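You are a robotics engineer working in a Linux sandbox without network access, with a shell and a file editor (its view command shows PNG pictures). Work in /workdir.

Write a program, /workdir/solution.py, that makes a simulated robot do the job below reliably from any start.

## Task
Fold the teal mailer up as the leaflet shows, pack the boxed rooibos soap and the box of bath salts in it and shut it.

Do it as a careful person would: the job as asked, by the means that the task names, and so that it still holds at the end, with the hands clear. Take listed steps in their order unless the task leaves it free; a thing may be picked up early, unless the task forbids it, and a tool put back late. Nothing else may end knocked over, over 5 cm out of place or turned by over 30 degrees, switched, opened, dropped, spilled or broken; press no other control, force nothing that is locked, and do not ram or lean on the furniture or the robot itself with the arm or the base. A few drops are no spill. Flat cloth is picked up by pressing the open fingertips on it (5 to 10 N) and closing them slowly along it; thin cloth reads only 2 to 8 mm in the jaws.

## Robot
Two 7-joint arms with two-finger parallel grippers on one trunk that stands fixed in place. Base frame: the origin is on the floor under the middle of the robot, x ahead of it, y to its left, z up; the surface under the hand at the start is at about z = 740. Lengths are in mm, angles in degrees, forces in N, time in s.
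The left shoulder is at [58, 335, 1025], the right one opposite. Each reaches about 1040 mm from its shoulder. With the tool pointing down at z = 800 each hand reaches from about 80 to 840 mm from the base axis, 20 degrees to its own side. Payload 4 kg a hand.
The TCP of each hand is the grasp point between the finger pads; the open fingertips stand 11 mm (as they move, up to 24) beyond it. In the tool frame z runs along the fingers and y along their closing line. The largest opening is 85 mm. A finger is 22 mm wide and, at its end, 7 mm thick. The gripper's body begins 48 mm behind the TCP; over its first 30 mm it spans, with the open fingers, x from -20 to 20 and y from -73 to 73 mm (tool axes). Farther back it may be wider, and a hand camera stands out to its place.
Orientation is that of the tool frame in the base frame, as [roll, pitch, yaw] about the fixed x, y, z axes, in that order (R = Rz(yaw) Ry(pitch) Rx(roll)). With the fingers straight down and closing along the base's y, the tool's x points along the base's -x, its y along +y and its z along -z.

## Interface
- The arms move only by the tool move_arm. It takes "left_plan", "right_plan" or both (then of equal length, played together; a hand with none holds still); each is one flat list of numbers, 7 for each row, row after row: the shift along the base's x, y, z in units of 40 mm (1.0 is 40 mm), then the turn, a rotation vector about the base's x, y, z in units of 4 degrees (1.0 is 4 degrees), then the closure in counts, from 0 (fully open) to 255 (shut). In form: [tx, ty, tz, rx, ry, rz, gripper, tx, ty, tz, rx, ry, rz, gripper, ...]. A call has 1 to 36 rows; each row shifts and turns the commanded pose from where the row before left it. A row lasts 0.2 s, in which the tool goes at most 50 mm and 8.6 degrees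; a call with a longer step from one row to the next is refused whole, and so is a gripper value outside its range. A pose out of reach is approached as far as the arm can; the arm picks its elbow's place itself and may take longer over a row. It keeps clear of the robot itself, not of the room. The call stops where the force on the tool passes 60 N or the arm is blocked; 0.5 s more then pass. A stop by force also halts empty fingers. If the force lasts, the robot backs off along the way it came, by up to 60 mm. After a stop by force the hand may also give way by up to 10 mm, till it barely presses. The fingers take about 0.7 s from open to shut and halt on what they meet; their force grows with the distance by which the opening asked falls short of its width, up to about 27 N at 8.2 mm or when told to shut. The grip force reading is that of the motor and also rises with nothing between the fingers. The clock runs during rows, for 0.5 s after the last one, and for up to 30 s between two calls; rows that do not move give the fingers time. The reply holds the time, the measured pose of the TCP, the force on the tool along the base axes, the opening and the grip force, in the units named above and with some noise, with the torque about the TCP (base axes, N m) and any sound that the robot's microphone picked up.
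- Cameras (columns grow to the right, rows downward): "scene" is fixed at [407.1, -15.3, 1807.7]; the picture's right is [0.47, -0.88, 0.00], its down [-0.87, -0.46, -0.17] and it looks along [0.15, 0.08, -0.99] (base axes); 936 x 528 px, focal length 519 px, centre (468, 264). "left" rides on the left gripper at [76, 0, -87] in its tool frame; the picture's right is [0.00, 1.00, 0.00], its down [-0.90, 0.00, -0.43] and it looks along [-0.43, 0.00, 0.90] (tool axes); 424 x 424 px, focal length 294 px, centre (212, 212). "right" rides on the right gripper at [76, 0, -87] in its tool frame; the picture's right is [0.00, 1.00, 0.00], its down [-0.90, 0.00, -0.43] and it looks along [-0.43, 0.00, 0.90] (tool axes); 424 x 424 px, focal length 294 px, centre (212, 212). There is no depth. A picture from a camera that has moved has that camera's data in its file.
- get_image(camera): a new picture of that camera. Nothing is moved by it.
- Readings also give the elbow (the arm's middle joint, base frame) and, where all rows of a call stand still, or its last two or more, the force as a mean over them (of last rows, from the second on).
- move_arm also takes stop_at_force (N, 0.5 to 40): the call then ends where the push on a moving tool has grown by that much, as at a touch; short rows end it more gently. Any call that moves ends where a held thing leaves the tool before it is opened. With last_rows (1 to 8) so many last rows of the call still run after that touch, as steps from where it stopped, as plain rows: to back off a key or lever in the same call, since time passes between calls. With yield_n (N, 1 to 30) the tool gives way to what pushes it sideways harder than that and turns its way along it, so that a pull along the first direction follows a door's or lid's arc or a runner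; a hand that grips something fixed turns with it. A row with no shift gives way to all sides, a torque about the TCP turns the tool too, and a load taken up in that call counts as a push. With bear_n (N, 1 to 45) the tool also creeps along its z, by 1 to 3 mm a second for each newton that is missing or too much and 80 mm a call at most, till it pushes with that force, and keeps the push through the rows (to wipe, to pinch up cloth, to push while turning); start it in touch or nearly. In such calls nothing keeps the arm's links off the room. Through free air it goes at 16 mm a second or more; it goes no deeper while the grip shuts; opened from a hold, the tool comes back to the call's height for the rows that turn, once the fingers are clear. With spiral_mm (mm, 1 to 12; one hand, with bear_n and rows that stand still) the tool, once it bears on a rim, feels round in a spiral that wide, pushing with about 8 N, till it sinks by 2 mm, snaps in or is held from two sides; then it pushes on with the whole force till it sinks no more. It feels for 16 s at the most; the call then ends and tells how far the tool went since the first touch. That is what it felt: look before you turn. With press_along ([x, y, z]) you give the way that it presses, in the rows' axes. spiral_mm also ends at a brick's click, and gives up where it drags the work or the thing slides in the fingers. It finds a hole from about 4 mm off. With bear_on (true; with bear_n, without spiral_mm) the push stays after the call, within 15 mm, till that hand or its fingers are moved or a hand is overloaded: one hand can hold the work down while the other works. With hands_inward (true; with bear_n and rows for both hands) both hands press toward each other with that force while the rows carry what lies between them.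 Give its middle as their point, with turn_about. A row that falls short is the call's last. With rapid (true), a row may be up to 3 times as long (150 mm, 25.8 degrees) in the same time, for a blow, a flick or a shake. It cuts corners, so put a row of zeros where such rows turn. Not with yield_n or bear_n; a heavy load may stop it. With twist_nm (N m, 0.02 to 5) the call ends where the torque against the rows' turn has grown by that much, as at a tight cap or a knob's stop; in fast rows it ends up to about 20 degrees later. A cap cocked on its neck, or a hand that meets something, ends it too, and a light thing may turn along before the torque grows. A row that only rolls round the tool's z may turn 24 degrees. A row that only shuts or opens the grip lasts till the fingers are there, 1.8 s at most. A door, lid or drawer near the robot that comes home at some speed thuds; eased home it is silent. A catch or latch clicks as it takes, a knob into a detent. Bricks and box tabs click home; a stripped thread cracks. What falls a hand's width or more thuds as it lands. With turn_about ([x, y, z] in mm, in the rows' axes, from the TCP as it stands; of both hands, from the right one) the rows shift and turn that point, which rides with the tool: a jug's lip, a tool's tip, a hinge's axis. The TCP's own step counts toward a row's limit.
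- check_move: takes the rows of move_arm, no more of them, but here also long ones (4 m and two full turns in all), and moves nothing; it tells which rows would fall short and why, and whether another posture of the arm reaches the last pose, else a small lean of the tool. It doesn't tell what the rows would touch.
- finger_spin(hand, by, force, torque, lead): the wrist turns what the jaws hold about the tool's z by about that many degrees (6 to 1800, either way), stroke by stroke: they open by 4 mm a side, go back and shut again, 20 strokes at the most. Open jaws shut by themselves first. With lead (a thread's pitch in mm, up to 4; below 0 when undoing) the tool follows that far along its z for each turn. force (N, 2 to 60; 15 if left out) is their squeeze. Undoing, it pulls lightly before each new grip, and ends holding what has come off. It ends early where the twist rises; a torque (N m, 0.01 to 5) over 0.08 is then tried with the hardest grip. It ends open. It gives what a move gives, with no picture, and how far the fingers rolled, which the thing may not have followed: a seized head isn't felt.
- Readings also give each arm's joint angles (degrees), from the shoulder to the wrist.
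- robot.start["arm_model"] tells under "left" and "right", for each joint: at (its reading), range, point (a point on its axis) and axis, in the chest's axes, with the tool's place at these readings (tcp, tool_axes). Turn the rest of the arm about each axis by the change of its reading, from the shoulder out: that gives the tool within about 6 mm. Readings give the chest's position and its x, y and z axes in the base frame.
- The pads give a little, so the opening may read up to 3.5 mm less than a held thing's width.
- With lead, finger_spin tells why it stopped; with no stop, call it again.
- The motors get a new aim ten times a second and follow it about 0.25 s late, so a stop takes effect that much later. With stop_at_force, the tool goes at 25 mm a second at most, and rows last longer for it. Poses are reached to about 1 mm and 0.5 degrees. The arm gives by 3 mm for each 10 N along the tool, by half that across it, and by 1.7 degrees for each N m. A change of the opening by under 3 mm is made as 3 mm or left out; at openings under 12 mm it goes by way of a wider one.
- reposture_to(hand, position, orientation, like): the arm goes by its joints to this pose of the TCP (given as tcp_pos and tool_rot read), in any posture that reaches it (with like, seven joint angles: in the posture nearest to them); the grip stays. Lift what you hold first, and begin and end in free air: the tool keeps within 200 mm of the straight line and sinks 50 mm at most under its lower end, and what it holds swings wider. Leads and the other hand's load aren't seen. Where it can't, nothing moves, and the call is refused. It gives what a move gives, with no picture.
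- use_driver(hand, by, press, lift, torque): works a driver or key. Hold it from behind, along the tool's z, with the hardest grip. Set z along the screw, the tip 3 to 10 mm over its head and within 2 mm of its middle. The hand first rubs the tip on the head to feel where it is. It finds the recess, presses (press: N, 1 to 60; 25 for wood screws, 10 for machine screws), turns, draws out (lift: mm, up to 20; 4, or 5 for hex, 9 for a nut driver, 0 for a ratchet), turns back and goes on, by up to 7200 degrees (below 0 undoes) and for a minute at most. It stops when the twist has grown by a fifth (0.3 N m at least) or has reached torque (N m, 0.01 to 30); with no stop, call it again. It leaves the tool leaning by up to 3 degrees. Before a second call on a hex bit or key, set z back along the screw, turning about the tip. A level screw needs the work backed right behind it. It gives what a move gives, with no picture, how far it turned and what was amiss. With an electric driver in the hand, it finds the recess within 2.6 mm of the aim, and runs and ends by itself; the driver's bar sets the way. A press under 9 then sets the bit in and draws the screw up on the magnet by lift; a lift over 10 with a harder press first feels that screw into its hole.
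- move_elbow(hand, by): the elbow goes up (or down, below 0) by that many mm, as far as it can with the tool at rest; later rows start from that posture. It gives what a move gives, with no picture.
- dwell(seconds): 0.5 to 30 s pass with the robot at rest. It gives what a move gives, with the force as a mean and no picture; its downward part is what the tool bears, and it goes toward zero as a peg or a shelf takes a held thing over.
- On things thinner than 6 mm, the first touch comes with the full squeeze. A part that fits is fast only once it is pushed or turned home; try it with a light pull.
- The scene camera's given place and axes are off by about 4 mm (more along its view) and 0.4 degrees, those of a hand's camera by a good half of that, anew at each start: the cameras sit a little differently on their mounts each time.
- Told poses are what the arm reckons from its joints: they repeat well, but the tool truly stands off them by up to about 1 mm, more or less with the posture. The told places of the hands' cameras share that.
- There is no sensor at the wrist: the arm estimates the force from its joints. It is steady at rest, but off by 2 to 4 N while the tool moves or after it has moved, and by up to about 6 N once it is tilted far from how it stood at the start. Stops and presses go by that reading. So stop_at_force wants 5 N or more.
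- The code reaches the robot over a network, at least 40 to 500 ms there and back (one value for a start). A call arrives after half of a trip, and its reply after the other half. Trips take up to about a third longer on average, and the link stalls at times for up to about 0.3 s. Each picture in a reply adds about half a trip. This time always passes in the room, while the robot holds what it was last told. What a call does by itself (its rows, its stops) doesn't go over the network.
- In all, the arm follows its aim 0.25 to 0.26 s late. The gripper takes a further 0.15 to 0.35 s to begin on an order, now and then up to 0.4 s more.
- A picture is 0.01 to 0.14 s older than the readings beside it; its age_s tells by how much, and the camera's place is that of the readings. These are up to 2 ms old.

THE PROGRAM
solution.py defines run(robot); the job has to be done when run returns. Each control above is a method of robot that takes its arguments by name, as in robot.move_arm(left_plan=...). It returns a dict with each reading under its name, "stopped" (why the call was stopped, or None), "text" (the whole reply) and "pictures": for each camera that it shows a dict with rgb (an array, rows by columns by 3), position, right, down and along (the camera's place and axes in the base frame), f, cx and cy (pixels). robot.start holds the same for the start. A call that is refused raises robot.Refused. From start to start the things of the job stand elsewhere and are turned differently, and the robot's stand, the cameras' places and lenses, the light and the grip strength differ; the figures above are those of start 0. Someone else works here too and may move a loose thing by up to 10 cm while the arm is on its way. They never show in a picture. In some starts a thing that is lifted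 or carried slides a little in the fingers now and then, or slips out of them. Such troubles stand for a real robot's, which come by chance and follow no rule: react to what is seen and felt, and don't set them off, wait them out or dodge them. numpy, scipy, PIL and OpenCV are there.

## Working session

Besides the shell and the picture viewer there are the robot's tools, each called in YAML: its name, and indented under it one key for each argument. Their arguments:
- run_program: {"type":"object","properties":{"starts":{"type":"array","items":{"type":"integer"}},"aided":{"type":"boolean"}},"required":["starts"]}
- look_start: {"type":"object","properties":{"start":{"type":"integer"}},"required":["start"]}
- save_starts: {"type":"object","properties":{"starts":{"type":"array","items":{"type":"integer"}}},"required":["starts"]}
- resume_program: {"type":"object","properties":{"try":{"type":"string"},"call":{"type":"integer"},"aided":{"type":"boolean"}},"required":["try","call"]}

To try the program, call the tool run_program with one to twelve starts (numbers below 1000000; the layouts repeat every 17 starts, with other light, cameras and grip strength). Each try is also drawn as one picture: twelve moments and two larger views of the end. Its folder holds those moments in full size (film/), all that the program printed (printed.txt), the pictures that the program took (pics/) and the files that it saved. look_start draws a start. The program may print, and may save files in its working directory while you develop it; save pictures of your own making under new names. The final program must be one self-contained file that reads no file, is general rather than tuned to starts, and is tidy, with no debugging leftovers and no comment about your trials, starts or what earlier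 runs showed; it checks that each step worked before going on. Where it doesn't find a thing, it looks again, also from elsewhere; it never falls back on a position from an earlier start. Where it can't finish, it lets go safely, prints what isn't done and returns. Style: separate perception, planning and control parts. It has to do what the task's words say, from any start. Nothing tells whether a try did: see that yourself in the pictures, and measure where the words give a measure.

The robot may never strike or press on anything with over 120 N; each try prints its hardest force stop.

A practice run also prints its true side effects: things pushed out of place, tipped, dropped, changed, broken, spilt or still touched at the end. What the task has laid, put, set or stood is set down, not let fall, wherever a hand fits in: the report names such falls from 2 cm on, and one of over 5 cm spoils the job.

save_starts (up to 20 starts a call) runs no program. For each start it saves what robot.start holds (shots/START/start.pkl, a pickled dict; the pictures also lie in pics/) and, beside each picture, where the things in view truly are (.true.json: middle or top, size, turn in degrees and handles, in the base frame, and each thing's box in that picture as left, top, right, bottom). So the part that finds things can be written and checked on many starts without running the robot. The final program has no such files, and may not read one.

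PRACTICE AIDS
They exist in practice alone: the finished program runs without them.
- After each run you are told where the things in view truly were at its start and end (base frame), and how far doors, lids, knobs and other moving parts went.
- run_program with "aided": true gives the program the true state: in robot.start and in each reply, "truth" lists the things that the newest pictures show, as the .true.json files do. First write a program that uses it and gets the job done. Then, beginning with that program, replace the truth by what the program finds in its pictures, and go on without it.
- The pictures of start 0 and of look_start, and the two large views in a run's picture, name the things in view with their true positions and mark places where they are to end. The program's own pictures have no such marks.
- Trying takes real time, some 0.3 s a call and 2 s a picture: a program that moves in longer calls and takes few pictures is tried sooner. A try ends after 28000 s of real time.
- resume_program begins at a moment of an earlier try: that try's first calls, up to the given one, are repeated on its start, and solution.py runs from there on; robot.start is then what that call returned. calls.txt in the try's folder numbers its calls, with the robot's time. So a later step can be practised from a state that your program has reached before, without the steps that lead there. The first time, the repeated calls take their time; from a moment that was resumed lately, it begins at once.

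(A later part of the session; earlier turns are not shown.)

```bash
cd /workdir && ls && cat src/a_geo.py src/c_ctl.py
```

```text
dev
mk.sh
pics
runs
shots
solution.py
src
start0
tmp
import re

import numpy as np
from scipy.spatial.transform import Rotation as Rot

HANDS = ('left', 'right')
SIDE = {'left': -1, 'right': 1}
OTHER = {'left': 'right', 'right': 'left'}
TABLE = 740.0
UP = np.array([0.0, 0.0, 1.0])
SHOULDER = {'left': np.array([58.0, 335.0, 1025.0]), 'right': np.array([58.0, -335.0, 1025.0])}


def sin(a):
    return np.sin(np.radians(a))


def cos(a):
    return np.cos(np.radians(a))


def turn(axis, a):
    return Rot.from_euler(axis, a, degrees=True)


def vec(*x):
    return np.array(x, float)


def tool(side=0.0, fore=0.0, yaw=0.0):
    """Tool attitude in the mailer's axes. The fingers point down and the camera faces the front;
    the hand is rolled by yaw, then leans by side toward +x and by fore toward the front."""
    down = Rot.from_euler('xyz', [180, 0, 180], degrees=True)
    return turn('x', fore) * turn('y', side) * turn('z', yaw + 90) * down


def tip_reach(opening):
    """How far the fingertips stand beyond the TCP."""
    return np.sqrt(57.5 ** 2 - (opening / 2 - 5.7) ** 2) - 33.0


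def tip_extent(attitude, direction):
    """How far the end of the shut fingers reaches from its middle along a direction."""
    d = attitude.inv().apply(direction)
    return 11 * abs(d[0]) + 7 * abs(d[1])


def stretch(hand, pose):
    """The distance from the shoulder to the wrist."""
    return np.linalg.norm(pose[0] - pose[1].apply(310 * UP) - SHOULDER[hand])


class Frame:
    """Axes on the table top; the mailer's have x to its right and y toward its lid."""

    def __init__(self, x, y, yaw):
        self.origin = vec(x, y, TABLE)
        self.yaw = yaw
        self.rot = turn('z', yaw)

    def world(self, p):
        return self.origin + self.rot.apply(np.array(p, float))

    def local(self, p):
        return self.rot.inv().apply(np.array(p, float) - self.origin)

    def pose(self, tip, attitude, opening=0.0):
        """The TCP pose that puts the middle of the fingertips at tip."""
        rot = self.rot * attitude
        return self.world(tip) - rot.apply([0, 0, tip_reach(opening)]), rot, opening

    def touch(self, point, attitude, direction, height=None):
        """The pose in which the shut fingers, going along direction, just touch at point."""
        tip = np.array(point, float) - np.array(direction, float) * tip_extent(attitude, direction)
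        if height is not None:
            tip[2] = height + tip_extent(attitude, -UP)
        return self.pose(tip, attitude)


SQUARE = Frame(0, 0, -90)


class Trouble(Exception):
    """A step did not work."""


def wait(seconds):
    return 'wait', seconds


class Arms:
    """Plays paths of TCP poses on both arms and keeps track of what they were told."""

    JOINT_GIVE = np.array([0.72, 0.72, 1.0, 1.0, 2.7, 2.7, 2.7]) * 1e-6

    def __init__(self, robot):
        self.robot = robot
        self.state = robot.start
        self.heard = 0
        self.model = robot.start['arm_model']
        self.aim = {h: (*self.measured(h), min(self.state[h + '_opening'], 85.0)) for h in HANDS}

    def measured(self, hand):
        rot = Rot.from_euler('xyz', self.state[hand + '_tool_rot'], degrees=True)
        return np.array(self.state[hand + '_tcp_pos']), rot

    def opening(self, hand):
        return self.state[hand + '_opening']

    def tip(self, hand):
        p, rot = self.measured(hand)
        return p + rot.apply([0, 0, tip_reach(self.opening(hand))])

    def force(self, hand):
        return np.array(self.state[hand + '_contact_force'])

    def give(self, hand):
        """The fingertip's compliance (mm/N, base axes) in the present posture."""
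        m = self.model[hand]
        rot, shift, points, axes = Rot.identity(), np.zeros(3), [], []
        for q, at, point, axis in zip(self.state[hand + '_joint angles'], m['at'], m['point'], m['axis']):
            point, axis = np.array(point), np.array(axis) / np.linalg.norm(axis)
            points.append(rot.apply(point) + shift)
            axes.append(rot.apply(axis))
            step = Rot.from_rotvec(axis * np.radians(q - at))
            shift, rot = shift + rot.apply(point - step.apply(point)), rot * step
        along = self.measured(hand)[1].apply(UP)
        lever = np.cross(axes, rot.apply(m['tcp']) + shift + 24 * along - np.array(points))
        return (lever.T * self.JOINT_GIVE) @ lever + 0.12 * np.eye(3) + 0.24 * np.outer(along, along)

    def pushing(self, hand, pose, push):
        """The aim that makes the fingertip stand at pose while it pushes with a force (base axes)."""
        return (pose[0] + self.give(hand) @ push, *pose[1:])

    def shifted(self, hand, by, opening=None):
        p, rot, now = self.aim[hand]
        return p + by, rot, now if opening is None else opening

    def _rows(self, hand, path):
        last, speed, rows = self.aim[hand], 220.0, []
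        for item in path:
            if np.isscalar(item):
                speed = item
            elif isinstance(item[0], str):
                rows += [last] * int(round(item[1] / 0.2))
            else:
                step, spin = item[0] - last[0], (item[1] * last[1].inv()).as_rotvec()
                angle = np.degrees(np.linalg.norm(spin))
                roll = np.linalg.norm(step) < 1e-6 and np.linalg.norm(np.cross(spin, last[1].apply(UP))) < 1e-6
                n = max(1, int(np.ceil(max(np.linalg.norm(step) / (speed * 0.2), angle / (23 if roll else 8.4)) - 1e-3)))
                rows += [(last[0] + step * k / n, Rot.from_rotvec(spin * k / n) * last[1], item[2]) for k in range(1, n + 1)]
                last = item
        return rows

    def move(self, left=None, right=None, carrying=False, **options):
        """Play a path on either hand or both. A path lists poses, waits and speeds (mm/s).
        Returns False where the move was cut short."""
        rows = {h: self._rows(h, path) for h, path in zip(HANDS, (left, right)) if path}
        first, count = 0, max(map(len, rows.values()))
        while first < count:
            plans = {}
            for hand, poses in rows.items():
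                flat = []
                for k in range(first, min(first + 36, count)):
                    p, rot, opening = pose = poses[min(k, len(poses) - 1)]
                    flat += [*(p - self.aim[hand][0]) / 40, *np.degrees((rot * self.aim[hand][1].inv()).as_rotvec()) / 4,
                             round(np.clip(255 - 3 * opening, 0, 255))]
                    self.aim[hand] = pose
                plans[hand + '_plan'] = [float(x) for x in flat]
            self.state = self.robot.move_arm(**plans, **options)
            self.heard += self.state['text'].count('click')
            why = self.state['stopped']
            if why and 'left the tool' in why and not carrying:
                done = first + int(re.search(r'stopped in row (\d+)', self.state['text']).group(1))
                rest = {h: rows[h][min(done, len(rows[h])) - 1:] if h in rows else [self.aim[h]] for h in HANDS}
                self.settle(HANDS)
                return self.move(**rest, **options)
            if why or 'out of reach' in self.state['text']:
                self.settle(HANDS if why else rows)
                return False
            first += 36
        return True

    def reposture(self, hand, pose, like):
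        self.state = self.robot.reposture_to(hand=hand, position=[float(x) for x in pose[0]], like=list(like),
                                             orientation=[float(a) for a in pose[1].as_euler('xyz', degrees=True)])
        self.aim[hand] = (*pose[:2], self.aim[hand][2])

    def raise_elbow(self, hand):
        """Long rolls of the hand swing its elbow toward the other arm; this puts it back."""
        self.state = self.robot.move_elbow(hand=hand, by=300)

    def settle(self, hands):
        for hand in hands:
            self.aim[hand] = (*self.measured(hand), self.aim[hand][2])
```

```bash
cd /workdir && cat src/d_steps.py
```

```text
class Job:
    def __init__(self, robot):
        self.arms = Arms(robot)
        self.frame = SQUARE

    def move(self, paths, **options):
        return self.arms.move(**paths, **options)

    def push(self, hand, pose, force):
        return self.arms.pushing(hand, pose, self.frame.rot.apply(force))

    def rise(self, hand, by, opening=None):
        return self.arms.shifted(hand, by * UP, opening)

    def square(self, goal):
        """Slide the flat blank to goal, caged by a fingertip in each of two opposite inside corners."""
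        start = self.frame
        slant = -1 if start.yaw > -90 else 1

        def corner(frame, hand, gap, height, force=0):
            s, attitude = SIDE[hand], leans[hand]
            x = s * (149.5 + gap + tip_extent(attitude, vec(1, 0, 0)))
            y = s * slant * (60 + gap + tip_extent(attitude, vec(0, 1, 0)))
            pose = frame.touch((x, y, 0), attitude, np.zeros(3), height)
            return self.arms.pushing(hand, pose, frame.rot.apply(force * vec(-s, -s * slant * 0.7, -0.7)))

        leans = {}
        for hand, s in SIDE.items():
            out = vec(s, s * slant)
            home = (start.local(SHOULDER[hand]) - (165 * s, 70 * s * slant, 0))[:2]
            for lean in range(0, 44, 4):
                x, y = out * np.clip(out * lean * home / np.linalg.norm(home), -18, 4)
                leans[hand] = tool(side=x, fore=-y, yaw=-90 * s)
                if stretch(hand, corner(start, hand, 8, 110)) < 712:
                    break
        self.move({h: [corner(start, h, 8, 110)] for h in HANDS})
        peek(self, 'left'); peek(self, 'right'); peek(self, upd=True)
        start = self.frame
        self.move({h: [corner(start, h, 8, 15), 40, corner(start, h, 8, -1.5)] for h in HANDS})
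        say(self, 'down', q=True)
        way = [Frame(*(start.origin + (goal.origin - start.origin) * k)[:2], start.yaw + (goal.yaw - start.yaw) * k)
               for k in np.linspace(0, 1, 7)]
        self.move({h: [25, corner(start, h, 0, 0, 3.5), 60] + [corner(f, h, 0, 0, 3.5) for f in way[1:]] for h in HANDS})
        self.frame = goal
        say(self, 'dragged', q=True)
        self.move({h: [corner(goal, h, 6, 0), corner(goal, h, 8, 110)] for h in HANDS})
        peek(self, 'left'); peek(self, 'right'); peek(self, upd=True)

    def above(self, spot, attitude, height):
        return self.frame.touch((*spot, 0), attitude, np.zeros(3), height)

    def press(self, hand, spot, attitude):
        """The path that goes down on the floor of the mailer and holds it to the table."""
        self.held = self.above(spot, attitude, 3)
        return [40, self.held, 60, self.brace(hand, 0, 0)]

    def brace(self, hand, x, y):
        """The holding hand's aim when it also takes up a push on the mailer."""
        return self.push(hand, self.held, (x, y, -34))

    def unpress(self, hand, spot, attitude, height):
        return [60, self.above(spot, attitude, 4), 220, self.above(spot, attitude, height)]

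    def front_wall(self, over=142):
        F, x, spot, holder = self.frame, -30, (-10, 25), tool(side=30, yaw=-270)

        def on_wall(a, force=0, lap=12, back=0):
            attitude = tool(side=-20 * np.clip((a - 30) / 60, 0, 1) * (lap > 5))
            out, normal = vec(0, -cos(a), sin(a)), vec(0, sin(a), cos(a))
            point = vec(x, -59 - back, 1.5) + (62.5 if a < 90 else 48) * out - 1.5 * normal
            height = min(46, point[2] - lap) if a < 90 else point[2]
            return self.push('left', F.touch(point, attitude, (0, 1, 0), height), -force * out + min(4, a / 3) * normal)

        ready = self.above((spot[0] + 70, spot[1]), holder, 90)
        self.move(dict(right=[*self.rolling('right', self.arms.aim['right'], ready), ready], left=[self.above((x - 30, -145), tool(), 70)]))
        say(self, 'ready', q=True)
        self.arms.raise_elbow('right')
        self.move(dict(right=[self.above(spot, holder, 8), *self.press('right', spot, holder)],
                       left=[self.above((x, -140), tool(), 15), 60, self.above((x, -140), tool(), -1.5), wait(0.6), on_wall(0, 0, 1.5, 1)]))
        say(self, 'pre', q=True)
        self.move(dict(right=[6, self.brace('right', 0, -9)], left=[10, on_wall(0, 17, 1.5), wait(0.2), 15, on_wall(3, 17, 1.5), 40]
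                       + [on_wall(a, 18, 1) for a in range(6, 43, 6)]))
        say(self, '42'); peek(self)
        self.move(dict(left=[120, on_wall(30, 0, 2, 8), on_wall(14, 0, 13, 10), wait(0.2), 70]
                       + [on_wall(a, max(0, (60 - a) / 10)) for a in range(15, 136, 10)] + [30, on_wall(over)], right=[self.brace('right', 0, -1)]))
        say(self, 'over', q=True); peek(self)
        self.move(dict(left=[wait(3), 100, on_wall(125), self.above((x, -75), tool(side=-20), 80)],
                       right=[wait(3.8)] + self.unpress('right', spot, holder, 20) + [self.above((120, 10), tool(side=20, yaw=-270), 100)]))
        say(self, 'off'); peek(self, upd=True)

    def raise_lid(self):
        F, x, spot, holder = self.frame, -30, (-5, -22), tool(side=24, fore=20)
        worker = tool(fore=9, yaw=25)

        def on_tuck(lid, force, lap):
            bend = lid + min(9, lid * 0.4)
            out = vec(0, cos(bend), sin(bend))
            point = vec(x, 122 + 114.6 * cos(lid), 1.5 + 114.6 * sin(lid)) + 56.4 * out
            point -= lap * (out if bend > 99 else vec(0, -sin(9), 1))
            pose = F.touch(point, worker, (0, -1, 0), max(0, point[2]))
            return self.push('left', pose, (0, -force, min(1, lid / 5) - 1))

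        behind = (x, 313)
        ready = self.above((80, -10), holder, 90)
        self.move(dict(right=[*self.rolling('right', self.arms.aim['right'], ready), ready, self.above(spot, holder, 30), self.above(spot, holder, 8)],
                       left=[self.above((-120, -40), tool(side=-10), 110), self.above((-110, 200), worker, 60), self.above(behind, worker, 15),
                             50, self.above(behind, worker, -2)]))
        self.move(dict(right=self.press('right', spot, holder) + [wait(0.6), 10, self.brace('right', 0, 4)], left=[wait(0.8), 25, on_tuck(0, 10, 2.5)]))
        say(self, 'push', q=True)
        self.move(dict(left=[12, on_tuck(1, 10, 2.5), 30, on_tuck(3, 9, 2.5), 70] + [on_tuck(a, 9 - a / 7, 2.5) for a in range(9, 40, 6)]
                       + [150, on_tuck(20, -8, 2.5), self.above(behind, worker, 35), self.above(behind, worker, 3)]))
        say(self, 'set'); peek(self)
        self.move(dict(left=[70] + [on_tuck(a, 6 - a / 10, 18) for a in range(8, 49, 8)] + [130]
                       + [on_tuck(a, 0, min(32, a - 38)) for a in range(58, 100, 10)] + [wait(0.6)]))
        say(self, 'lid up'); peek(self)

    def back_wall(self, over=145):
        F, x = self.frame, -30

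        def on_wall(a, r, force=0, lift=0):
            attitude = tool(side=-12, fore=-15 - 15 * np.clip((a - 50) / 60, 0, 1), yaw=180)
            out, normal = vec(0, cos(a), sin(a)), vec(0, -sin(a), cos(a))
            point = vec(x, 59, 1.5) + r * out - 1.5 * normal
            height = max(-1, point[2] - (1 if force else 7)) + lift
            return self.push('left', F.touch(point, attitude, (0, -1, 0), height), -force * out + min(3, a / 3) * normal)

        rolled = self.arms.aim['left'][0], F.rot * tool(fore=9, yaw=180), 0
        down = [F.touch((x, y, 0), tool(side=-8, fore=fore, yaw=180), (0, -1, 0), z)
                for y, z, fore in ((105, 105, -2), (98, 72, -12), (100, 48, -17), (108, 26, -17), (123, 14, -15))]
        if not self.move(dict(left=[rolled, 120, *down, 60, on_wall(0, 67, lift=5), 20, on_wall(0, 67, lift=-1)])): return
        self.move(dict(left=[30, on_wall(0, 64.5, 14, -1), 12, on_wall(3, 64.5, 14), 40] + [on_wall(a, 64.5, 14) for a in range(7, 43, 7)]
                       + [100, on_wall(30, 74), on_wall(15, 76), on_wall(3, 74)], right=[10, self.brace('right', 0, 8), wait(2), 40, self.brace('right', 0, 3)]))
        say(self, 'under', ['left'], q=True); peek(self)
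        self.move(dict(left=[70, on_wall(12, 60), on_wall(28, 53), on_wall(45, 48)] + [on_wall(a, 48) for a in range(60, 91, 15)]))
        say(self, '90', ['left'], q=True); peek(self)
        self.move(dict(left=[70] + [on_wall(a, 48) for a in range(105, 136, 15)] + [30, on_wall(over, 48)]))
        say(self, 'over', ['left'], q=True); peek(self)
        self.move(dict(left=[wait(3.4), 100, on_wall(120, 48), on_wall(95, 48), self.above((x - 10, 125), tool(side=-20, fore=-20, yaw=180), 30),
                             220, self.above((-185, 125), tool(side=-40, fore=-5, yaw=195), 25)]))
        say(self, 'off', ['left'], q=True); peek(self, upd=True)

    def ears(self, hand, walls, over=152):
        F, s = self.frame, SIDE[hand]
        attitude = tool(side=50 * s, yaw=-205 * s)

        def on_ear(t, a, d=38, gap=0):
            wall = walls[t]
            along, inward = vec(0, t * cos(wall), sin(wall)), vec(0, -t * sin(wall), cos(wall))
            out, normal = vec(s * cos(a), 0, 0) + inward * sin(a), vec(-s * sin(a), 0, 0) + inward * cos(a)
            return F.touch(vec(95 * s, 59 * t, 1.5) + d * out - (1.5 + gap) * normal + (15 + 4 * sin(a)) * along, attitude, normal)

        for t in (1, -1):
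            self.move({hand: [self.above((185 * s, 90 * t), attitude, 15), on_ear(t, 0, gap=14), 80]
                       + [on_ear(t, a) for a in range(0, 141, 20)] + [40, on_ear(t, over)]})
            say(self, 'ear', [hand], q=True); peek(self)
            self.move({hand: [wait(2.6), 120, on_ear(t, 125), on_ear(t, 100), on_ear(t, 75), 220, self.above((185 * s, 25 * t), attitude, 15)]})
            peek(self)

    def roll_of(self, hand, rot):
        """The hand's roll in the mailer's axes, within the range that its wrist allows."""
        attitude = self.frame.rot.inv() * rot * tool().inv()
        yaw = attitude.as_euler('XYZ', degrees=True)[2] * -SIDE[hand]
        return ((yaw + 40) % 360 - 40) * -SIDE[hand]

    def rolling(self, hand, start, goal):
        """The path that rolls the hand on the spot from pose start to the roll of pose goal."""
        by = self.roll_of(hand, goal[1]) - self.roll_of(hand, start[1])
        return [(start[0], start[1] * turn('z', -by * k / 3), start[2]) for k in (1, 2, 3)] if abs(by) > 40 else []

    def swap(self, holder):
        """Hand the holding over to holder; the other hand goes out to its own side."""
        s, worker = SIDE[holder], OTHER[holder]
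        spot, attitude = (30 * s, -4), tool(side=18 * s, yaw=-270 * s)
        p, rot = self.arms.measured(worker)
        up, ready = (p + 95 * UP, rot, 0), self.above((-190 * s, -10), tool(side=-25 * s, yaw=190 * s), 95)
        out = self.frame.pose((-190 * s, -10, 100), self.frame.rot.inv() * rot)
        first = self.above((185 * s, -10), tool(side=25 * s, yaw=-230 * s), 95)
        self.move({worker: [60, (p + UP, rot, 0), 220, up, out, *self.rolling(worker, out, ready), ready],
                   holder: [wait(1), first, self.above(spot, attitude, 90)]})
        say(self, 'swap0', q=True)
        self.arms.raise_elbow(holder)
        self.move({holder: [self.above(spot, attitude, 8), *self.press(holder, spot, attitude)]})
        say(self, 'swap', q=True); peek(self, upd=True)

    def jaws(self, hand, x, y, z, opening, lean=0, fore=0, force=(0, 0)):
        """The open hand on its own side of the mailer, its outer fingertip's inner edge x from the middle."""
        s = SIDE[hand]
        attitude = tool(side=s * lean, fore=fore, yaw=-180 * s)
        across = attitude.apply((0, 1, 0))
        tip = vec(s * x, y, z) - across * np.sign(across[0]) * s * opening / 2
        return self.push(hand, self.frame.pose(tip, attitude, opening), vec(s * force[0], 0, force[1]))

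    def crease_side(self, hand):
        F, s = self.frame, SIDE[hand]

        def on_end(a, push=0, r=61.5, lift=0):
            lean = -a / 4
            out, normal = vec(s * cos(a), 0, sin(a)), vec(-s * sin(a), 0, cos(a))
            point = vec(168 * s, -3, 1.5 + min(1.5, a / 15)) + r * out - 1.5 * normal
            tip = point + 11 * vec(s * cos(lean), 0, -sin(lean)) - 2 * vec(s * sin(lean), 0, cos(lean))
            tip[2] = max(tip[2], -0.7) + lift
            return self.push(hand, F.pose(tip, tool(side=s * lean, yaw=-270 * s)), -push * out + min(1.5, a / 3) * normal)

        self.move({hand: [on_end(0, r=72, lift=60), on_end(0, r=72, lift=8), 20, on_end(0, r=72, lift=-1.5)]})
        self.move({hand: [25, on_end(0, 13, lift=-1.5), wait(0.2), 12, on_end(3, 13), 45] + [on_end(a, 13) for a in range(9, 59, 7)],
                   OTHER[hand]: [wait(0.2), 15, self.brace(OTHER[hand], 6 * s, 0)]})
        say(self, 'push', [hand], q=True); peek(self)
        self.move({hand: [100, on_end(45, r=68), on_end(25, r=90)], OTHER[hand]: [15, self.brace(OTHER[hand], -2 * s, 0)]})
        say(self, 'creased', [hand]); peek(self)

    def raise_side(self, hand):
        F, s = self.frame, SIDE[hand]

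        def pinched(outer, total, opening=0, pull=0, back=0):
            point = vec(98.2, 1.5) + 70 * vec(cos(outer), sin(outer)) + (40 + back) * vec(cos(total), sin(total))
            pose = F.pose((s * point[0], -28, point[1]), tool(side=s * (90 - total), yaw=-180 * s), opening)
            return self.push(hand, pose, pull * vec(s * cos(outer), 0, sin(outer)))

        start = pinched(0, 50, 50)
        self.move({hand: [F.pose((262 * s, -28, 45), tool(side=20 * s, yaw=-180 * s), 50), self.shift(start, (32 * s, 0, -7)), 70,
                          self.shift(start, (2 * s, 0, -7)), pinched(0, 50, 30), pinched(0, 50, 14), pinched(0, 50), wait(0.6)]})
        say(self, 'pinch', [hand], q=True); peek(self)
        self.move({hand: [70] + [pinched(0, a, pull=7) for a in (55, 70, 85, 100)] + [wait(0.4)]})
        say(self, '100', [hand]); peek(self)
        self.move({hand: [70] + [pinched(b, 105, pull=2) for b in range(12, 85, 12)] + [wait(1)]})
        say(self, 'lifted', [hand], q=True); peek(self)
        self.move({hand: [100, pinched(65, 100), pinched(50, 95), pinched(50, 95, 50), wait(0.4), 220, pinched(45, 85, 50, back=45)]})
        say(self, 'off', [hand]); peek(self)

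    def shift(self, pose, by):
        return pose[0] + self.frame.rot.apply(by), *pose[1:]

    def on_side(self, hand, x, z, lean=0, opening=0, press=0, y=25):
        return self.jaws(hand, x, y, z, opening, lean, 40, (0, -press))

    def roll_side(self, hand):
        def jaws(*args):
            return self.on_side(hand, *args)

        self.move({hand: [jaws(235, 105, 25, 85), jaws(240, 48, 45, 85), 90, jaws(165, 50, 45, 85), jaws(135, 49, 45, 80)]})
        say(self, 'near', [hand], q=True); peek(self)
        self.move({hand: [70, jaws(115, 50, 45, 68), jaws(101, 52, 40, 55), jaws(100, 53, 25, 47)]})
        say(self, 'up', [hand], q=True); peek(self)
        self.move({hand: [40, jaws(100, 53, 12, 42), jaws(100, 50, 0, 38), jaws(100, 43, 0, 32), jaws(100, 40, 0, 25), jaws(100, 38, 0, 18),
                          jaws(101, 28, 0, 16), jaws(98, 28, 0, 6), wait(0.8)]})
        say(self, 'shut', [hand], q=True); peek(self)
        self.move({hand: [25, jaws(98, 16, 0, 6, 34), wait(0.4)]})
        say(self, 'down', [hand]); peek(self)
        self.move({hand: [80, jaws(98, 19, 0, 6), jaws(102, 21, 0, 14), wait(0.4), 40, jaws(102, 15, 0, 14, 22), 80, jaws(102, 19, 0, 14), jaws(107, 30, 0, 25)]})
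        say(self, 'off', [hand]); peek(self)

    def clamp_ears(self, hand):
        F, s = self.frame, SIDE[hand]
        attitude = tool(yaw=-270 * s)

        def astride(a, force=0, lift=0):
            y, z = 59 + 51 * cos(a) - 42 * sin(a), 1.5 + 51 * sin(a) + 42 * cos(a)
            return self.push(hand, F.pose((99 * s, 0, z + lift), attitude, 2 * (y - 7)), -force * UP)

        p, rot = self.arms.measured(hand)
        self.move({hand: [60, (p + UP, rot, 0), 220, self.above((30 * s, -10), attitude, 90), astride(66, lift=25), 60, astride(66, lift=4), wait(0.4)]})
        self.move({hand: [20, astride(68, 3), astride(74, 4), wait(0.2), astride(80, 5), wait(0.2), astride(86, 6), wait(0.2), astride(92, 12), wait(0.4)]})
        say(self, 'clamp', [hand], q=True); peek(self)

    def carry(self, goal):
        """Take the left hand off the ears and let the right one slide the mailer to goal by its wall."""
        F = self.frame
        self.move(dict(right=[self.on_side('right', 107, 32, 0, 25), self.on_side('right', 95, 32), wait(0.8)],
                       left=[wait(1), 60, F.pose((-99, -5, 75), tool(yaw=270), 30), 220, F.pose((-140, -20, 100), tool(yaw=270))]))
        self.frame = goal
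        self.move(dict(right=[80, self.on_side('right', 95, 32), wait(0.2), self.on_side('right', 107, 32, 0, 25), wait(0.4), 150, self.on_side('right', 107, 95, 0, 25, y=-20)],
                       left=[goal.pose((-231, -3, 100), tool(yaw=270))]))
        say(self, 'carried', q=True); peek(self, upd=True)
        spot, attitude = (30, -12), tool(side=18, yaw=-270)
        self.move(dict(right=[self.above((60, -20), tool(side=18, fore=10, yaw=-240), 100), self.above(spot, attitude, 90)]))
        self.arms.raise_elbow('right')
        self.move(dict(right=[self.above(spot, attitude, 8), *self.press('right', spot, attitude)]))
        say(self, 'hold', q=True)

    def clear_hands(self):
        F = self.frame
        self.move(dict(left=[self.on_side('left', 107, 90, 0, 25, y=-15), F.pose((-280, -20, 220), tool(side=-25, fore=20, yaw=180))],
                       right=self.unpress('right', (30, -12), tool(side=18, yaw=-270), 95) + [F.pose((200, -20, 130), tool(side=10, yaw=-200))]))
        self.arms.reposture('left', F.pose((-300, 20, 200), tool(side=-50, yaw=270)), (-45, 65, -55, 70, -20, 80, -70))
        say(self, 'clear', q=True); peek(self, upd=True)

    def pack(self, box, x):
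        centre, yaw, (length, width, height) = box
        F, arms = self.frame, self.arms
        roll = (yaw + 170) % 180 - 170
        attitude = tool(yaw=roll)
        spot = centre + (SQUARE.rot * attitude).apply((6, 0, 0))

        def over(z, opening):
            return Frame(*spot[:2], -90).pose((0, 0, centre[2] - height / 2 - TABLE + z), attitude, opening)

        def inside(z, opening, x=x, y=-4):
            return F.pose((x, y, z), tool(side=-4 * np.sign(x)), opening)

        grip = width - 4
        high = over(100, 85)
        self.move(dict(right=[*self.rolling('right', arms.aim['right'], high), high, over(30, 85), 80, over(6, width + 22), over(6, grip), wait(0.6)]))
        say(self, 'grip', ['right'], q=True); print(arms.state['right_finger_force'])
        self.move(dict(right=[100, over(85, grip), 200, F.pose((190, -25, 90), tool(), grip), inside(90, grip, y=-15), inside(82, grip),
                              120, inside(25, grip), 40, inside(11, grip)]), carrying=True)
        say(self, 'in', ['right'], q=True); peek(self, 'right')
        self.move(dict(right=[inside(11, width + 4), wait(0.4), 100, inside(30, width + 4), 220, inside(90, width + 4), F.pose((200, -25, 110), tool(), 85)]))
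        say(self, 'out', ['right']); peek(self, upd=True)

    def on_lid(self, lid, u, x=0, front=0):
        return vec(x, 60, 64.5) + u * vec(0, cos(lid), sin(lid)) + front * vec(0, -sin(lid), cos(lid))

    def at_tuck(self, hand, bend, opening=0, x=47, press=0, lid=86):
        s = SIDE[hand]
        tip = self.on_lid(lid, 114.6 + 26 * cos(bend), s * x, 26 * sin(bend))
        return self.push(hand, self.frame.pose(tip, tool(side=85 * s, fore=lid + bend - 90, yaw=-270 * s), opening), -press * UP)

    def at_wing(self, hand, a, d=38, out=0, lid=86):
        s = SIDE[hand]
        x, front = 87.3 + d * cos(a) + 1.5 * sin(a) + out, d * sin(a) - 1.5 * cos(a) - 6.5 * (a < 90)
        opening = max(20, front + np.interp(a, (100, 150), (22, 1.5))) if a < 150 else front + 1.5
        return self.frame.pose(self.on_lid(lid, 72, s * x, front - opening / 2), tool(side=80 * s, fore=lid - 90, yaw=-270 * s), opening)

    def bend_tuck(self):
        ready, out = self.at_tuck('right', 0, 60, 150), self.frame.pose((190, -30, 150), tool(side=20), 60)
        self.move(dict(right=[out, *self.rolling('right', out, ready), ready, 120, self.at_tuck('right', 0, 60),
                              self.at_tuck('right', 0, 30), self.at_tuck('right', 0), wait(0.6)],
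                       left=[self.at_wing('left', -35, out=70)]))
        say(self, 'tuck', q=True); peek(self)
        self.move(dict(right=[self.at_tuck('right', b, press=8) for b in range(0, 97, 8)]))
        say(self, 'bent', ['right'], q=True); peek(self)
        self.move(dict(right=[self.at_tuck('right', b, press=8) for b in range(90, 49, -8)]))
        say(self, 'rest', ['right']); peek(self)

    def fold_wing(self, hand, over=160):
        self.move({hand: [self.at_wing(hand, -35, out=70), self.at_wing(hand, -35, out=8), 70] + [self.at_wing(hand, a) for a in range(0, 91, 15)]})
        say(self, 'wing90', [hand], q=True); peek(self)
        self.move({hand: [60] + [self.at_wing(hand, a) for a in (105, 120, 130, 140, 150, over)] + [wait(0.6)]})
        say(self, 'wing', [hand], q=True); peek(self)
        self.move({hand: [wait(2.4), 80] + [self.at_wing(hand, a) for a in (145, 130, 115, 100, 85)] + [220, self.at_wing(hand, 85, out=85)]})
        say(self, 'off', [hand]); peek(self)

    def pass_tuck(self):
        self.move(dict(left=[self.at_tuck('left', 50, 30, 160), 120, self.at_tuck('left', 50, 22), self.at_tuck('left', 50), wait(0.6)]))
        self.move(dict(left=[self.at_tuck('left', 50, press=8)],
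                       right=[self.at_tuck('right', 50), self.at_tuck('right', 50, 25), wait(0.4), self.at_tuck('right', 50, 25, 180)]))
        say(self, 'passed', q=True); peek(self)

    def shut_lid(self):
        F, x = self.frame, 40

        def behind(y, out=0):
            return F.touch((55 + out, y, 45 + out / 2), tool(side=50, fore=-18, yaw=-180), (0, -1, 0))

        def on_corner(lid, bend, r=30, slack=0):
            upper = self.on_lid(lid, 86, x, -1.5)
            lower = self.on_lid(lid, 114.6 + r * cos(bend) + 1.5 * sin(bend), x, r * sin(bend) - 1.5 * cos(bend))
            fore = max(np.degrees(np.arctan2(upper[2] - lower[2], upper[1] - lower[1])), -3)
            across = vec(0, cos(fore), sin(fore))
            lower = lower + 6.5 * across * (lid + bend < 175)
            opening = (upper - lower) @ across + slack
            return F.pose(lower + across * opening / 2, tool(fore=fore, yaw=90), opening)

        def on_top(lid, fore, lift=0):
            across = vec(0, cos(fore), sin(fore))
            return F.pose(self.on_lid(lid, 92, x, -1.5 - lift) - across * 35, tool(fore=fore, yaw=90), 70)

        first, up = on_corner(86, 50, 46, 15), F.pose((-130, 20, 260), tool(side=-45, yaw=270), 25)
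        self.move(dict(right=[behind(85, 130), behind(78), 40, behind(59.5)],
                       left=[wait(2), self.at_tuck('left', 50), self.at_tuck('left', 50, 25), wait(0.4), self.at_tuck('left', 50, 25, 130)]))
        say(self, 'stop', q=True); peek(self, 'left')
        self.move(dict(left=[up, *self.rolling('left', up, first), self.shift(first, (0, 0, 45)), 100, self.shift(first, (0, 0, 10))]))
        say(self, 'above', q=True); peek(self); peek(self, 'left')
        self.move(dict(left=[50] + [on_corner(*p) for p in ((88, 51, 46, 12), (98, 54, 46, 8), (110, 58, 46, 4), (120, 64, 46, 2), (126, 72, 45),
                                                             (131, 82, 44), (135, 94, 41), (139, 106, 37), (142, 115, 34), (146, 120, 31))]))
        say(self, '146', ['left']); peek(self)
        self.move(dict(left=[50, on_corner(153, 120), on_corner(162, 116, 28)]))
        say(self, '162', ['left']); peek(self)
        self.move(dict(left=[60, on_top(162, 30), on_top(170, 20), 30, on_top(180.5, 12), wait(1)]))
        say(self, 'home'); peek(self)
        self.move(dict(left=[60, on_top(180, 12, 10), 220, on_top(180, 12, 110)], right=[wait(1), behind(80), behind(85, 130)]))
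        say(self, 'off'); peek(self); peek(self, 'left'); peek(self, 'right')
```

```bash
cd /workdir && cat dev/dbg.py dev/e9.py dev/e8.py dev/res.py dev/model.py dev/resume.py mk.sh; ls runs | tail -20
```

```text
# ---- development aids
import json,sys
FAKE=None
np.set_printoptions(precision=1,suppress=True,linewidth=200)
class Spy:
    def __init__(s,robot):
        s.robot=robot; s.Refused=robot.Refused; s.start=dict(robot.start); s.n=RESUME['call'] if RESUME else 0; s.job=None; s.fresh={}; s.truth={}; s.note(robot.start); s.pics=[]
        if 'left_tcp_pos' not in s.start: s.start.update(robot.dwell(seconds=0.5)); s.n+=1
        if 'arm_model' not in s.start: s.start['arm_model']=ARM_MODEL
    def note(s,r):
        if r.get('truth'): s.fresh={x['name']:x for x in r['truth']}; s.truth.update(s.fresh)
    def move_arm(s,**k):
        s.n+=1; r=s.robot.move_arm(**k)
        extra=[l[:200] for l in r['text'].split('\n') if l and not l.startswith(('left_','right_','chest','time_s','left joints','right joints'))]
        extra=[l for l in extra if not l.startswith('stops so far')]
        if extra: print('  TXT',extra)
        if s.job:
            J=s.job
            with open('aims.jsonl','a') as f: f.write(json.dumps(dict(n=s.n,stopped=bool(r['stopped']),frame=[*J.frame.origin[:2],J.frame.yaw],aim={h:[list(a[0]),list(a[1].as_quat()),float(a[2])] for h,a in J.arms.aim.items()}))+'\n')
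        return r
    def reposture_to(s,**k):
        s.n+=1; r=s.robot.reposture_to(**k); return r
    def move_elbow(s,**k):
        s.n+=1; r=s.robot.move_elbow(**k); print('  elbow',r['time_s'],r[k['hand']+'_elbow'],r['text'].split('\n')[0][:150]); return r
    def dwell(s,**k): s.n+=1; return s.robot.dwell(**k)
    def get_image(s,camera):
        s.n+=1; r=s.robot.get_image(camera=camera); s.note(r)
        if r.get('truth'):
            with open('truth.jsonl','a') as f: f.write(json.dumps(dict(n=s.n,cam=camera,truth=r['truth']))+'\n')
        return r
    def __getattr__(s,k): return getattr(s.robot,k)
    def fit(s):
        M={'front wall':(0,-59),'back wall':(0,59),'left outer wall':(-98.2,0),'right outer wall':(98.2,0)}
        a=[];b=[];T=s.fresh
        for n,p in M.items():
            if 'teal mailer '+n in T: a.append(p); b.append(T['teal mailer '+n]['pivot'][:2])
        if 'teal mailer' in T: a.append((0,0)); b.append(T['teal mailer']['centre'][:2])
        for n,t in T.items():
            if 'now' in t and t['centre'][2]<742.5:
                k=n[12:]; sg=-1 if 'left' in k else 1; k=k.replace('left ','').replace('right ','')
                c={'front ear':(121.2,-89.2),'back ear':(121.2,89.2),'outer wall':(130,0),'wall top':(164.8,0),'inner wall':(199.1,0),'lid wing':(110.3,180.1),'lid':(0,179.5),'tuck flap':(0,264.9),'front wall':(0,-90.4),'back wall':(0,90.6)}[k]
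                a.append((sg*c[0],c[1])); b.append(t['centre'][:2])
        if len(a)<2: return None
        a=np.array(a)@[1,1j]; b=np.array(b)@[1,1j]; r=np.sum((b-b.mean())*np.conj(a-a.mean())); r/=abs(r); o=b.mean()-r*a.mean()
        return Frame(o.real,o.imag,np.degrees(np.angle(r)))
    def angles(s):
        sh=lambda n:''.join(w[0] for w in n.split()[2:]) if n.split()[2]!='lid' else 'lid'
        return ' '.join(f"{sh(n)}={t['now']:.0f}" for n,t in sorted(s.fresh.items()) if 'now' in t and abs(t['now'])>1.5)
def say(J,tag,hands=HANDS,q=False):
    A=J.arms; F=J.frame
    for h in hands:
        p,R=A.measured(h); i=F.rot.inv()
        print(f"{tag} #{A.robot.n} t={A.state['time_s']} {h[0]}",F.local(A.tip(h)),'e',i.apply(p-A.aim[h][0]),'F',i.apply(A.force(h)),'w',A.opening(h),np.round(A.state[h+'_joint angles']).astype(int) if q else '')
def peek(J,cam='scene',upd=False):
    S=J.arms.robot; S.get_image(camera=cam); F=S.fit(); old=J.frame
    print('  see',cam,f"{old.local(F.origin)[:2]} {F.yaw-old.yaw:.1f}" if F else None,S.angles())
    if upd and F: J.frame=F
def begin(robot):
    S=Spy(robot); J=Job(S); S.job=J
    if FAKE: J.frame=Frame(*FAKE[2:5]) if len(FAKE)>2 else Frame(*FAKE[:2],-90); S.job=None
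    elif RESUME and RESUME.get('aim'):
        J.frame=Frame(*RESUME['frame']); J.arms.aim={h:(np.array(a[0]),Rot.from_quat(a[1]),a[2]) for h,a in RESUME['aim'].items()}
        if S.fit() and RESUME.get('upd'): J.frame=S.fit()
    else: J.frame=S.fit()
    return J
def goods(J,name):
    if FAKE: return (vec(573,-173,757),-58,(82,52,19)) if 'soap' in name else (vec(652,-125,757),-58,(100,46,18))
    t=J.arms.robot.truth[name]; return np.array(t['centre'])+[0,0,.4],t['yaw'],t['size']
SOAP,SALTS='boxed rooibos soap','box of bath salts'
EDGE={0:405,1:345,2:395,3:300,4:295,5:410,6:300,7:295,8:400,9:305,10:300,11:345,12:350,13:350,14:400,15:300,16:395}
BX={0:612,1:580,2:576,3:494,4:487,5:554,6:425,7:532,8:610,9:419,10:527,11:499,12:585,13:486,14:530,15:475,16:667}
def both(J,upd=False): peek(J,'left'); peek(J,'right'); peek(J,upd=upd)
def need(J,**k):
    if FAKE: return
    T=J.arms.robot.truth
    for n,lo in k.items():
        v=T['teal mailer '+n.replace('_',' ')]['now']
        if v<lo: print('FAILED',n,v); raise Trouble
def run(robot):
    try: go(robot)
    except Trouble: pass
def go(robot):
    J=begin(robot)
    if FAKE: goal=Frame(*FAKE[:2],-90); top=goal.origin[1]-245
    else:
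        b=J.arms.robot.truth['toiletries board']; k=min(BX,key=lambda k:abs(BX[k]-b['centre'][0]))
        top=b['centre'][1]+abs(65*sin(b['yaw']))+abs(90*cos(b['yaw'])); print('layout',k,b)
        goal=Frame(np.clip(EDGE[k]+125,465,500),max(top+245,190),-90)
    J.square(goal)
    J.front_wall(); both(J); need(J,front_wall=60); J.raise_lid()
    J.back_wall(); peek(J,'left'); need(J,back_wall=60)
    walls={-1:78,1:72}
    J.ears('left',walls); peek(J,'left')
    J.swap('left'); peek(J,'right')
    J.ears('right',walls); both(J,True)
    J.crease_side('right'); peek(J,'right'); J.raise_side('right'); peek(J,'right'); need(J,right_outer_wall=25); J.clamp_ears('left'); J.roll_side('right'); need(J,right_wall_top=75)
    J.carry(Frame(545,max(130,top+135),-90)); both(J,True)
    J.crease_side('left'); peek(J,'left'); J.raise_side('left'); peek(J,'left'); need(J,left_outer_wall=25)
    J.roll_side('left'); need(J,left_wall_top=75)
    J.clear_hands(); both(J)
    J.pack(goods(J,SOAP),-30); J.pack(goods(J,SALTS),32); both(J)
    J.bend_tuck(); J.fold_wing('left'); J.pass_tuck(); J.fold_wing('right'); J.shut_lid()
def run(robot):
    J=begin(robot); S=J.arms.robot; self=J; hand='right'
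    def jaws(*args): return self.on_side(hand, *args)
    self.move({hand: [25, jaws(98, 18, 0, 6, 24), wait(0.4)]}); say(self,'p24',[hand]); peek(self)
    self.move({hand: [25, jaws(101.5, 18, 0, 13, 24), wait(0.8)]}); say(self,'open',[hand]); peek(self)
    for f in (30,36,42):
        self.move({hand: [25, jaws(101.5, 16, 0, 13, f), wait(0.4)]}); say(self,'p%d'%f,[hand]); peek(self)
        if self.arms.heard>=2: break
    self.move({hand: [80, jaws(102, 19, 0, 14), jaws(107, 30, 0, 25)]}); say(self,'off',[hand]); peek(self)
"""usage: res.py [try call [upd]] : writes dev/resume.py"""
import sys,json,os
R=None
if len(sys.argv)>1:
    t,c=sys.argv[1],int(sys.argv[2]); R=dict(call=c,upd=len(sys.argv)>3); f=f'/workdir/runs/{t}/aims.jsonl'
    if os.path.exists(f):
        L=[json.loads(l) for l in open(f)]; L=[l for l in L if l['n']<=c]
        if L and not L[-1]['stopped']: R.update(aim=L[-1]['aim'],frame=L[-1]['frame'])
open('/workdir/dev/resume.py','w').write(f'RESUME={R!r}\n'); print('aims' if R and 'aim' in R else 'no aims')
ARM_MODEL={'left': {'at': [-27.08, 33.95, -53.8, 84.61, 27.79, 75.43, 150.94], 'range': [[-175.0, 175.0], [-126.0, 126.0], [-175.0, 175.0], [2.0, 145.0], [-175.0, 175.0], [-117.0, 117.0], [-175.0, 175.0]], 'point': [[60.0, 330.0, -128.4], [57.6, 334.8, 0.0], [159.3, 394.0, 174.5], [261.8, 442.2, 351.9], [436.2, 339.0, 302.6], [525.8, 289.2, 276.1], [525.9, 289.0, 108.6]], 'axis': [[0.0, 0.0, -1.0], [-0.4553, 0.8903, 0.0], [0.4972, 0.2543, 0.8295], [0.3271, 0.8306, -0.4507], [0.8468, -0.4694, -0.2504], [0.485, 0.8745, 0.0008], [0.0014, 0.0002, -1.0]], 'slides': [False, False, False, False, False, False, False], 'tcp': [526.1, 289.1, -33.4], 'tool_axes': [[-1.0, -0.0008, -0.0014], [-0.0008, 1.0, 0.0002], [0.0014, 0.0002, -1.0]]}, 'right': {'at': [-7.23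, 33.42, -44.45, 82.53, 23.69, 73.66, 140.86], 'range': [[-175.0, 175.0], [-126.0, 126.0], [-175.0, 175.0], [2.0, 145.0], [-175.0, 175.0], [-117.0, 117.0], [-175.0, 175.0]], 'point': [[60.0, -330.0, -128.4], [59.3, -335.3, 0.0], [173.5, -356.2, 175.6], [285.3, -365.8, 353.6], [437.3, -234.7, 297.5], [516.1, -170.4, 267.7], [516.0, -170.2, 100.2]], 'axis': [[0.0, 0.0, 1.0], [0.1259, 0.992, 0.0], [-0.5464, 0.0693, -0.8346], [-0.49, 0.7817, 0.3857], [-0.7444, -0.6055, 0.2814], [-0.6309, 0.7758, 0.0003], [0.0001, -0.0002, 1.0]], 'slides': [False, False, False, False, False, False, False], 'tcp': [515.9, -170.2, -41.8], 'tool_axes': [[-1.0, 0.0003, 0.0001], [0.0003, 1.0, 0.0002], [-0.0001, 0.0002, -1.0]]}}
RESUME={'call': 86, 'upd': False, 'aim': {'left': [[461.07410111309264, 288.8857618167874, 809.5042100287277], [-0.7058989251382924, -0.7083125775309961, -4.337163654345729e-17, -4.322384295960835e-17], 16.49142186674085], 'right': [[472.9487323887814, 94.94215652032896, 786.719501502452], [0.9396912521888878, 0.0016037827686790629, 0.3420196451970905, -0.0005837291900281372], 6.0]}, 'frame': [463.33203890780385, 189.90988400995715, -89.80442534829156]}
#!/bin/bash
cd /workdir; cat src/a_geo.py src/c_ctl.py src/d_steps.py dev/model.py dev/resume.py dev/dbg.py "$@" > solution.py; date
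032_start0
033_start0
034_start0
035_start0
036_start0
037_start0
038_start0
039_start1
039_start3
039_start8
040_start3
041_start1
041_start3
041_start8
042_start3
043_start3
044_start3
045_start3
045_start8
046_start3
```

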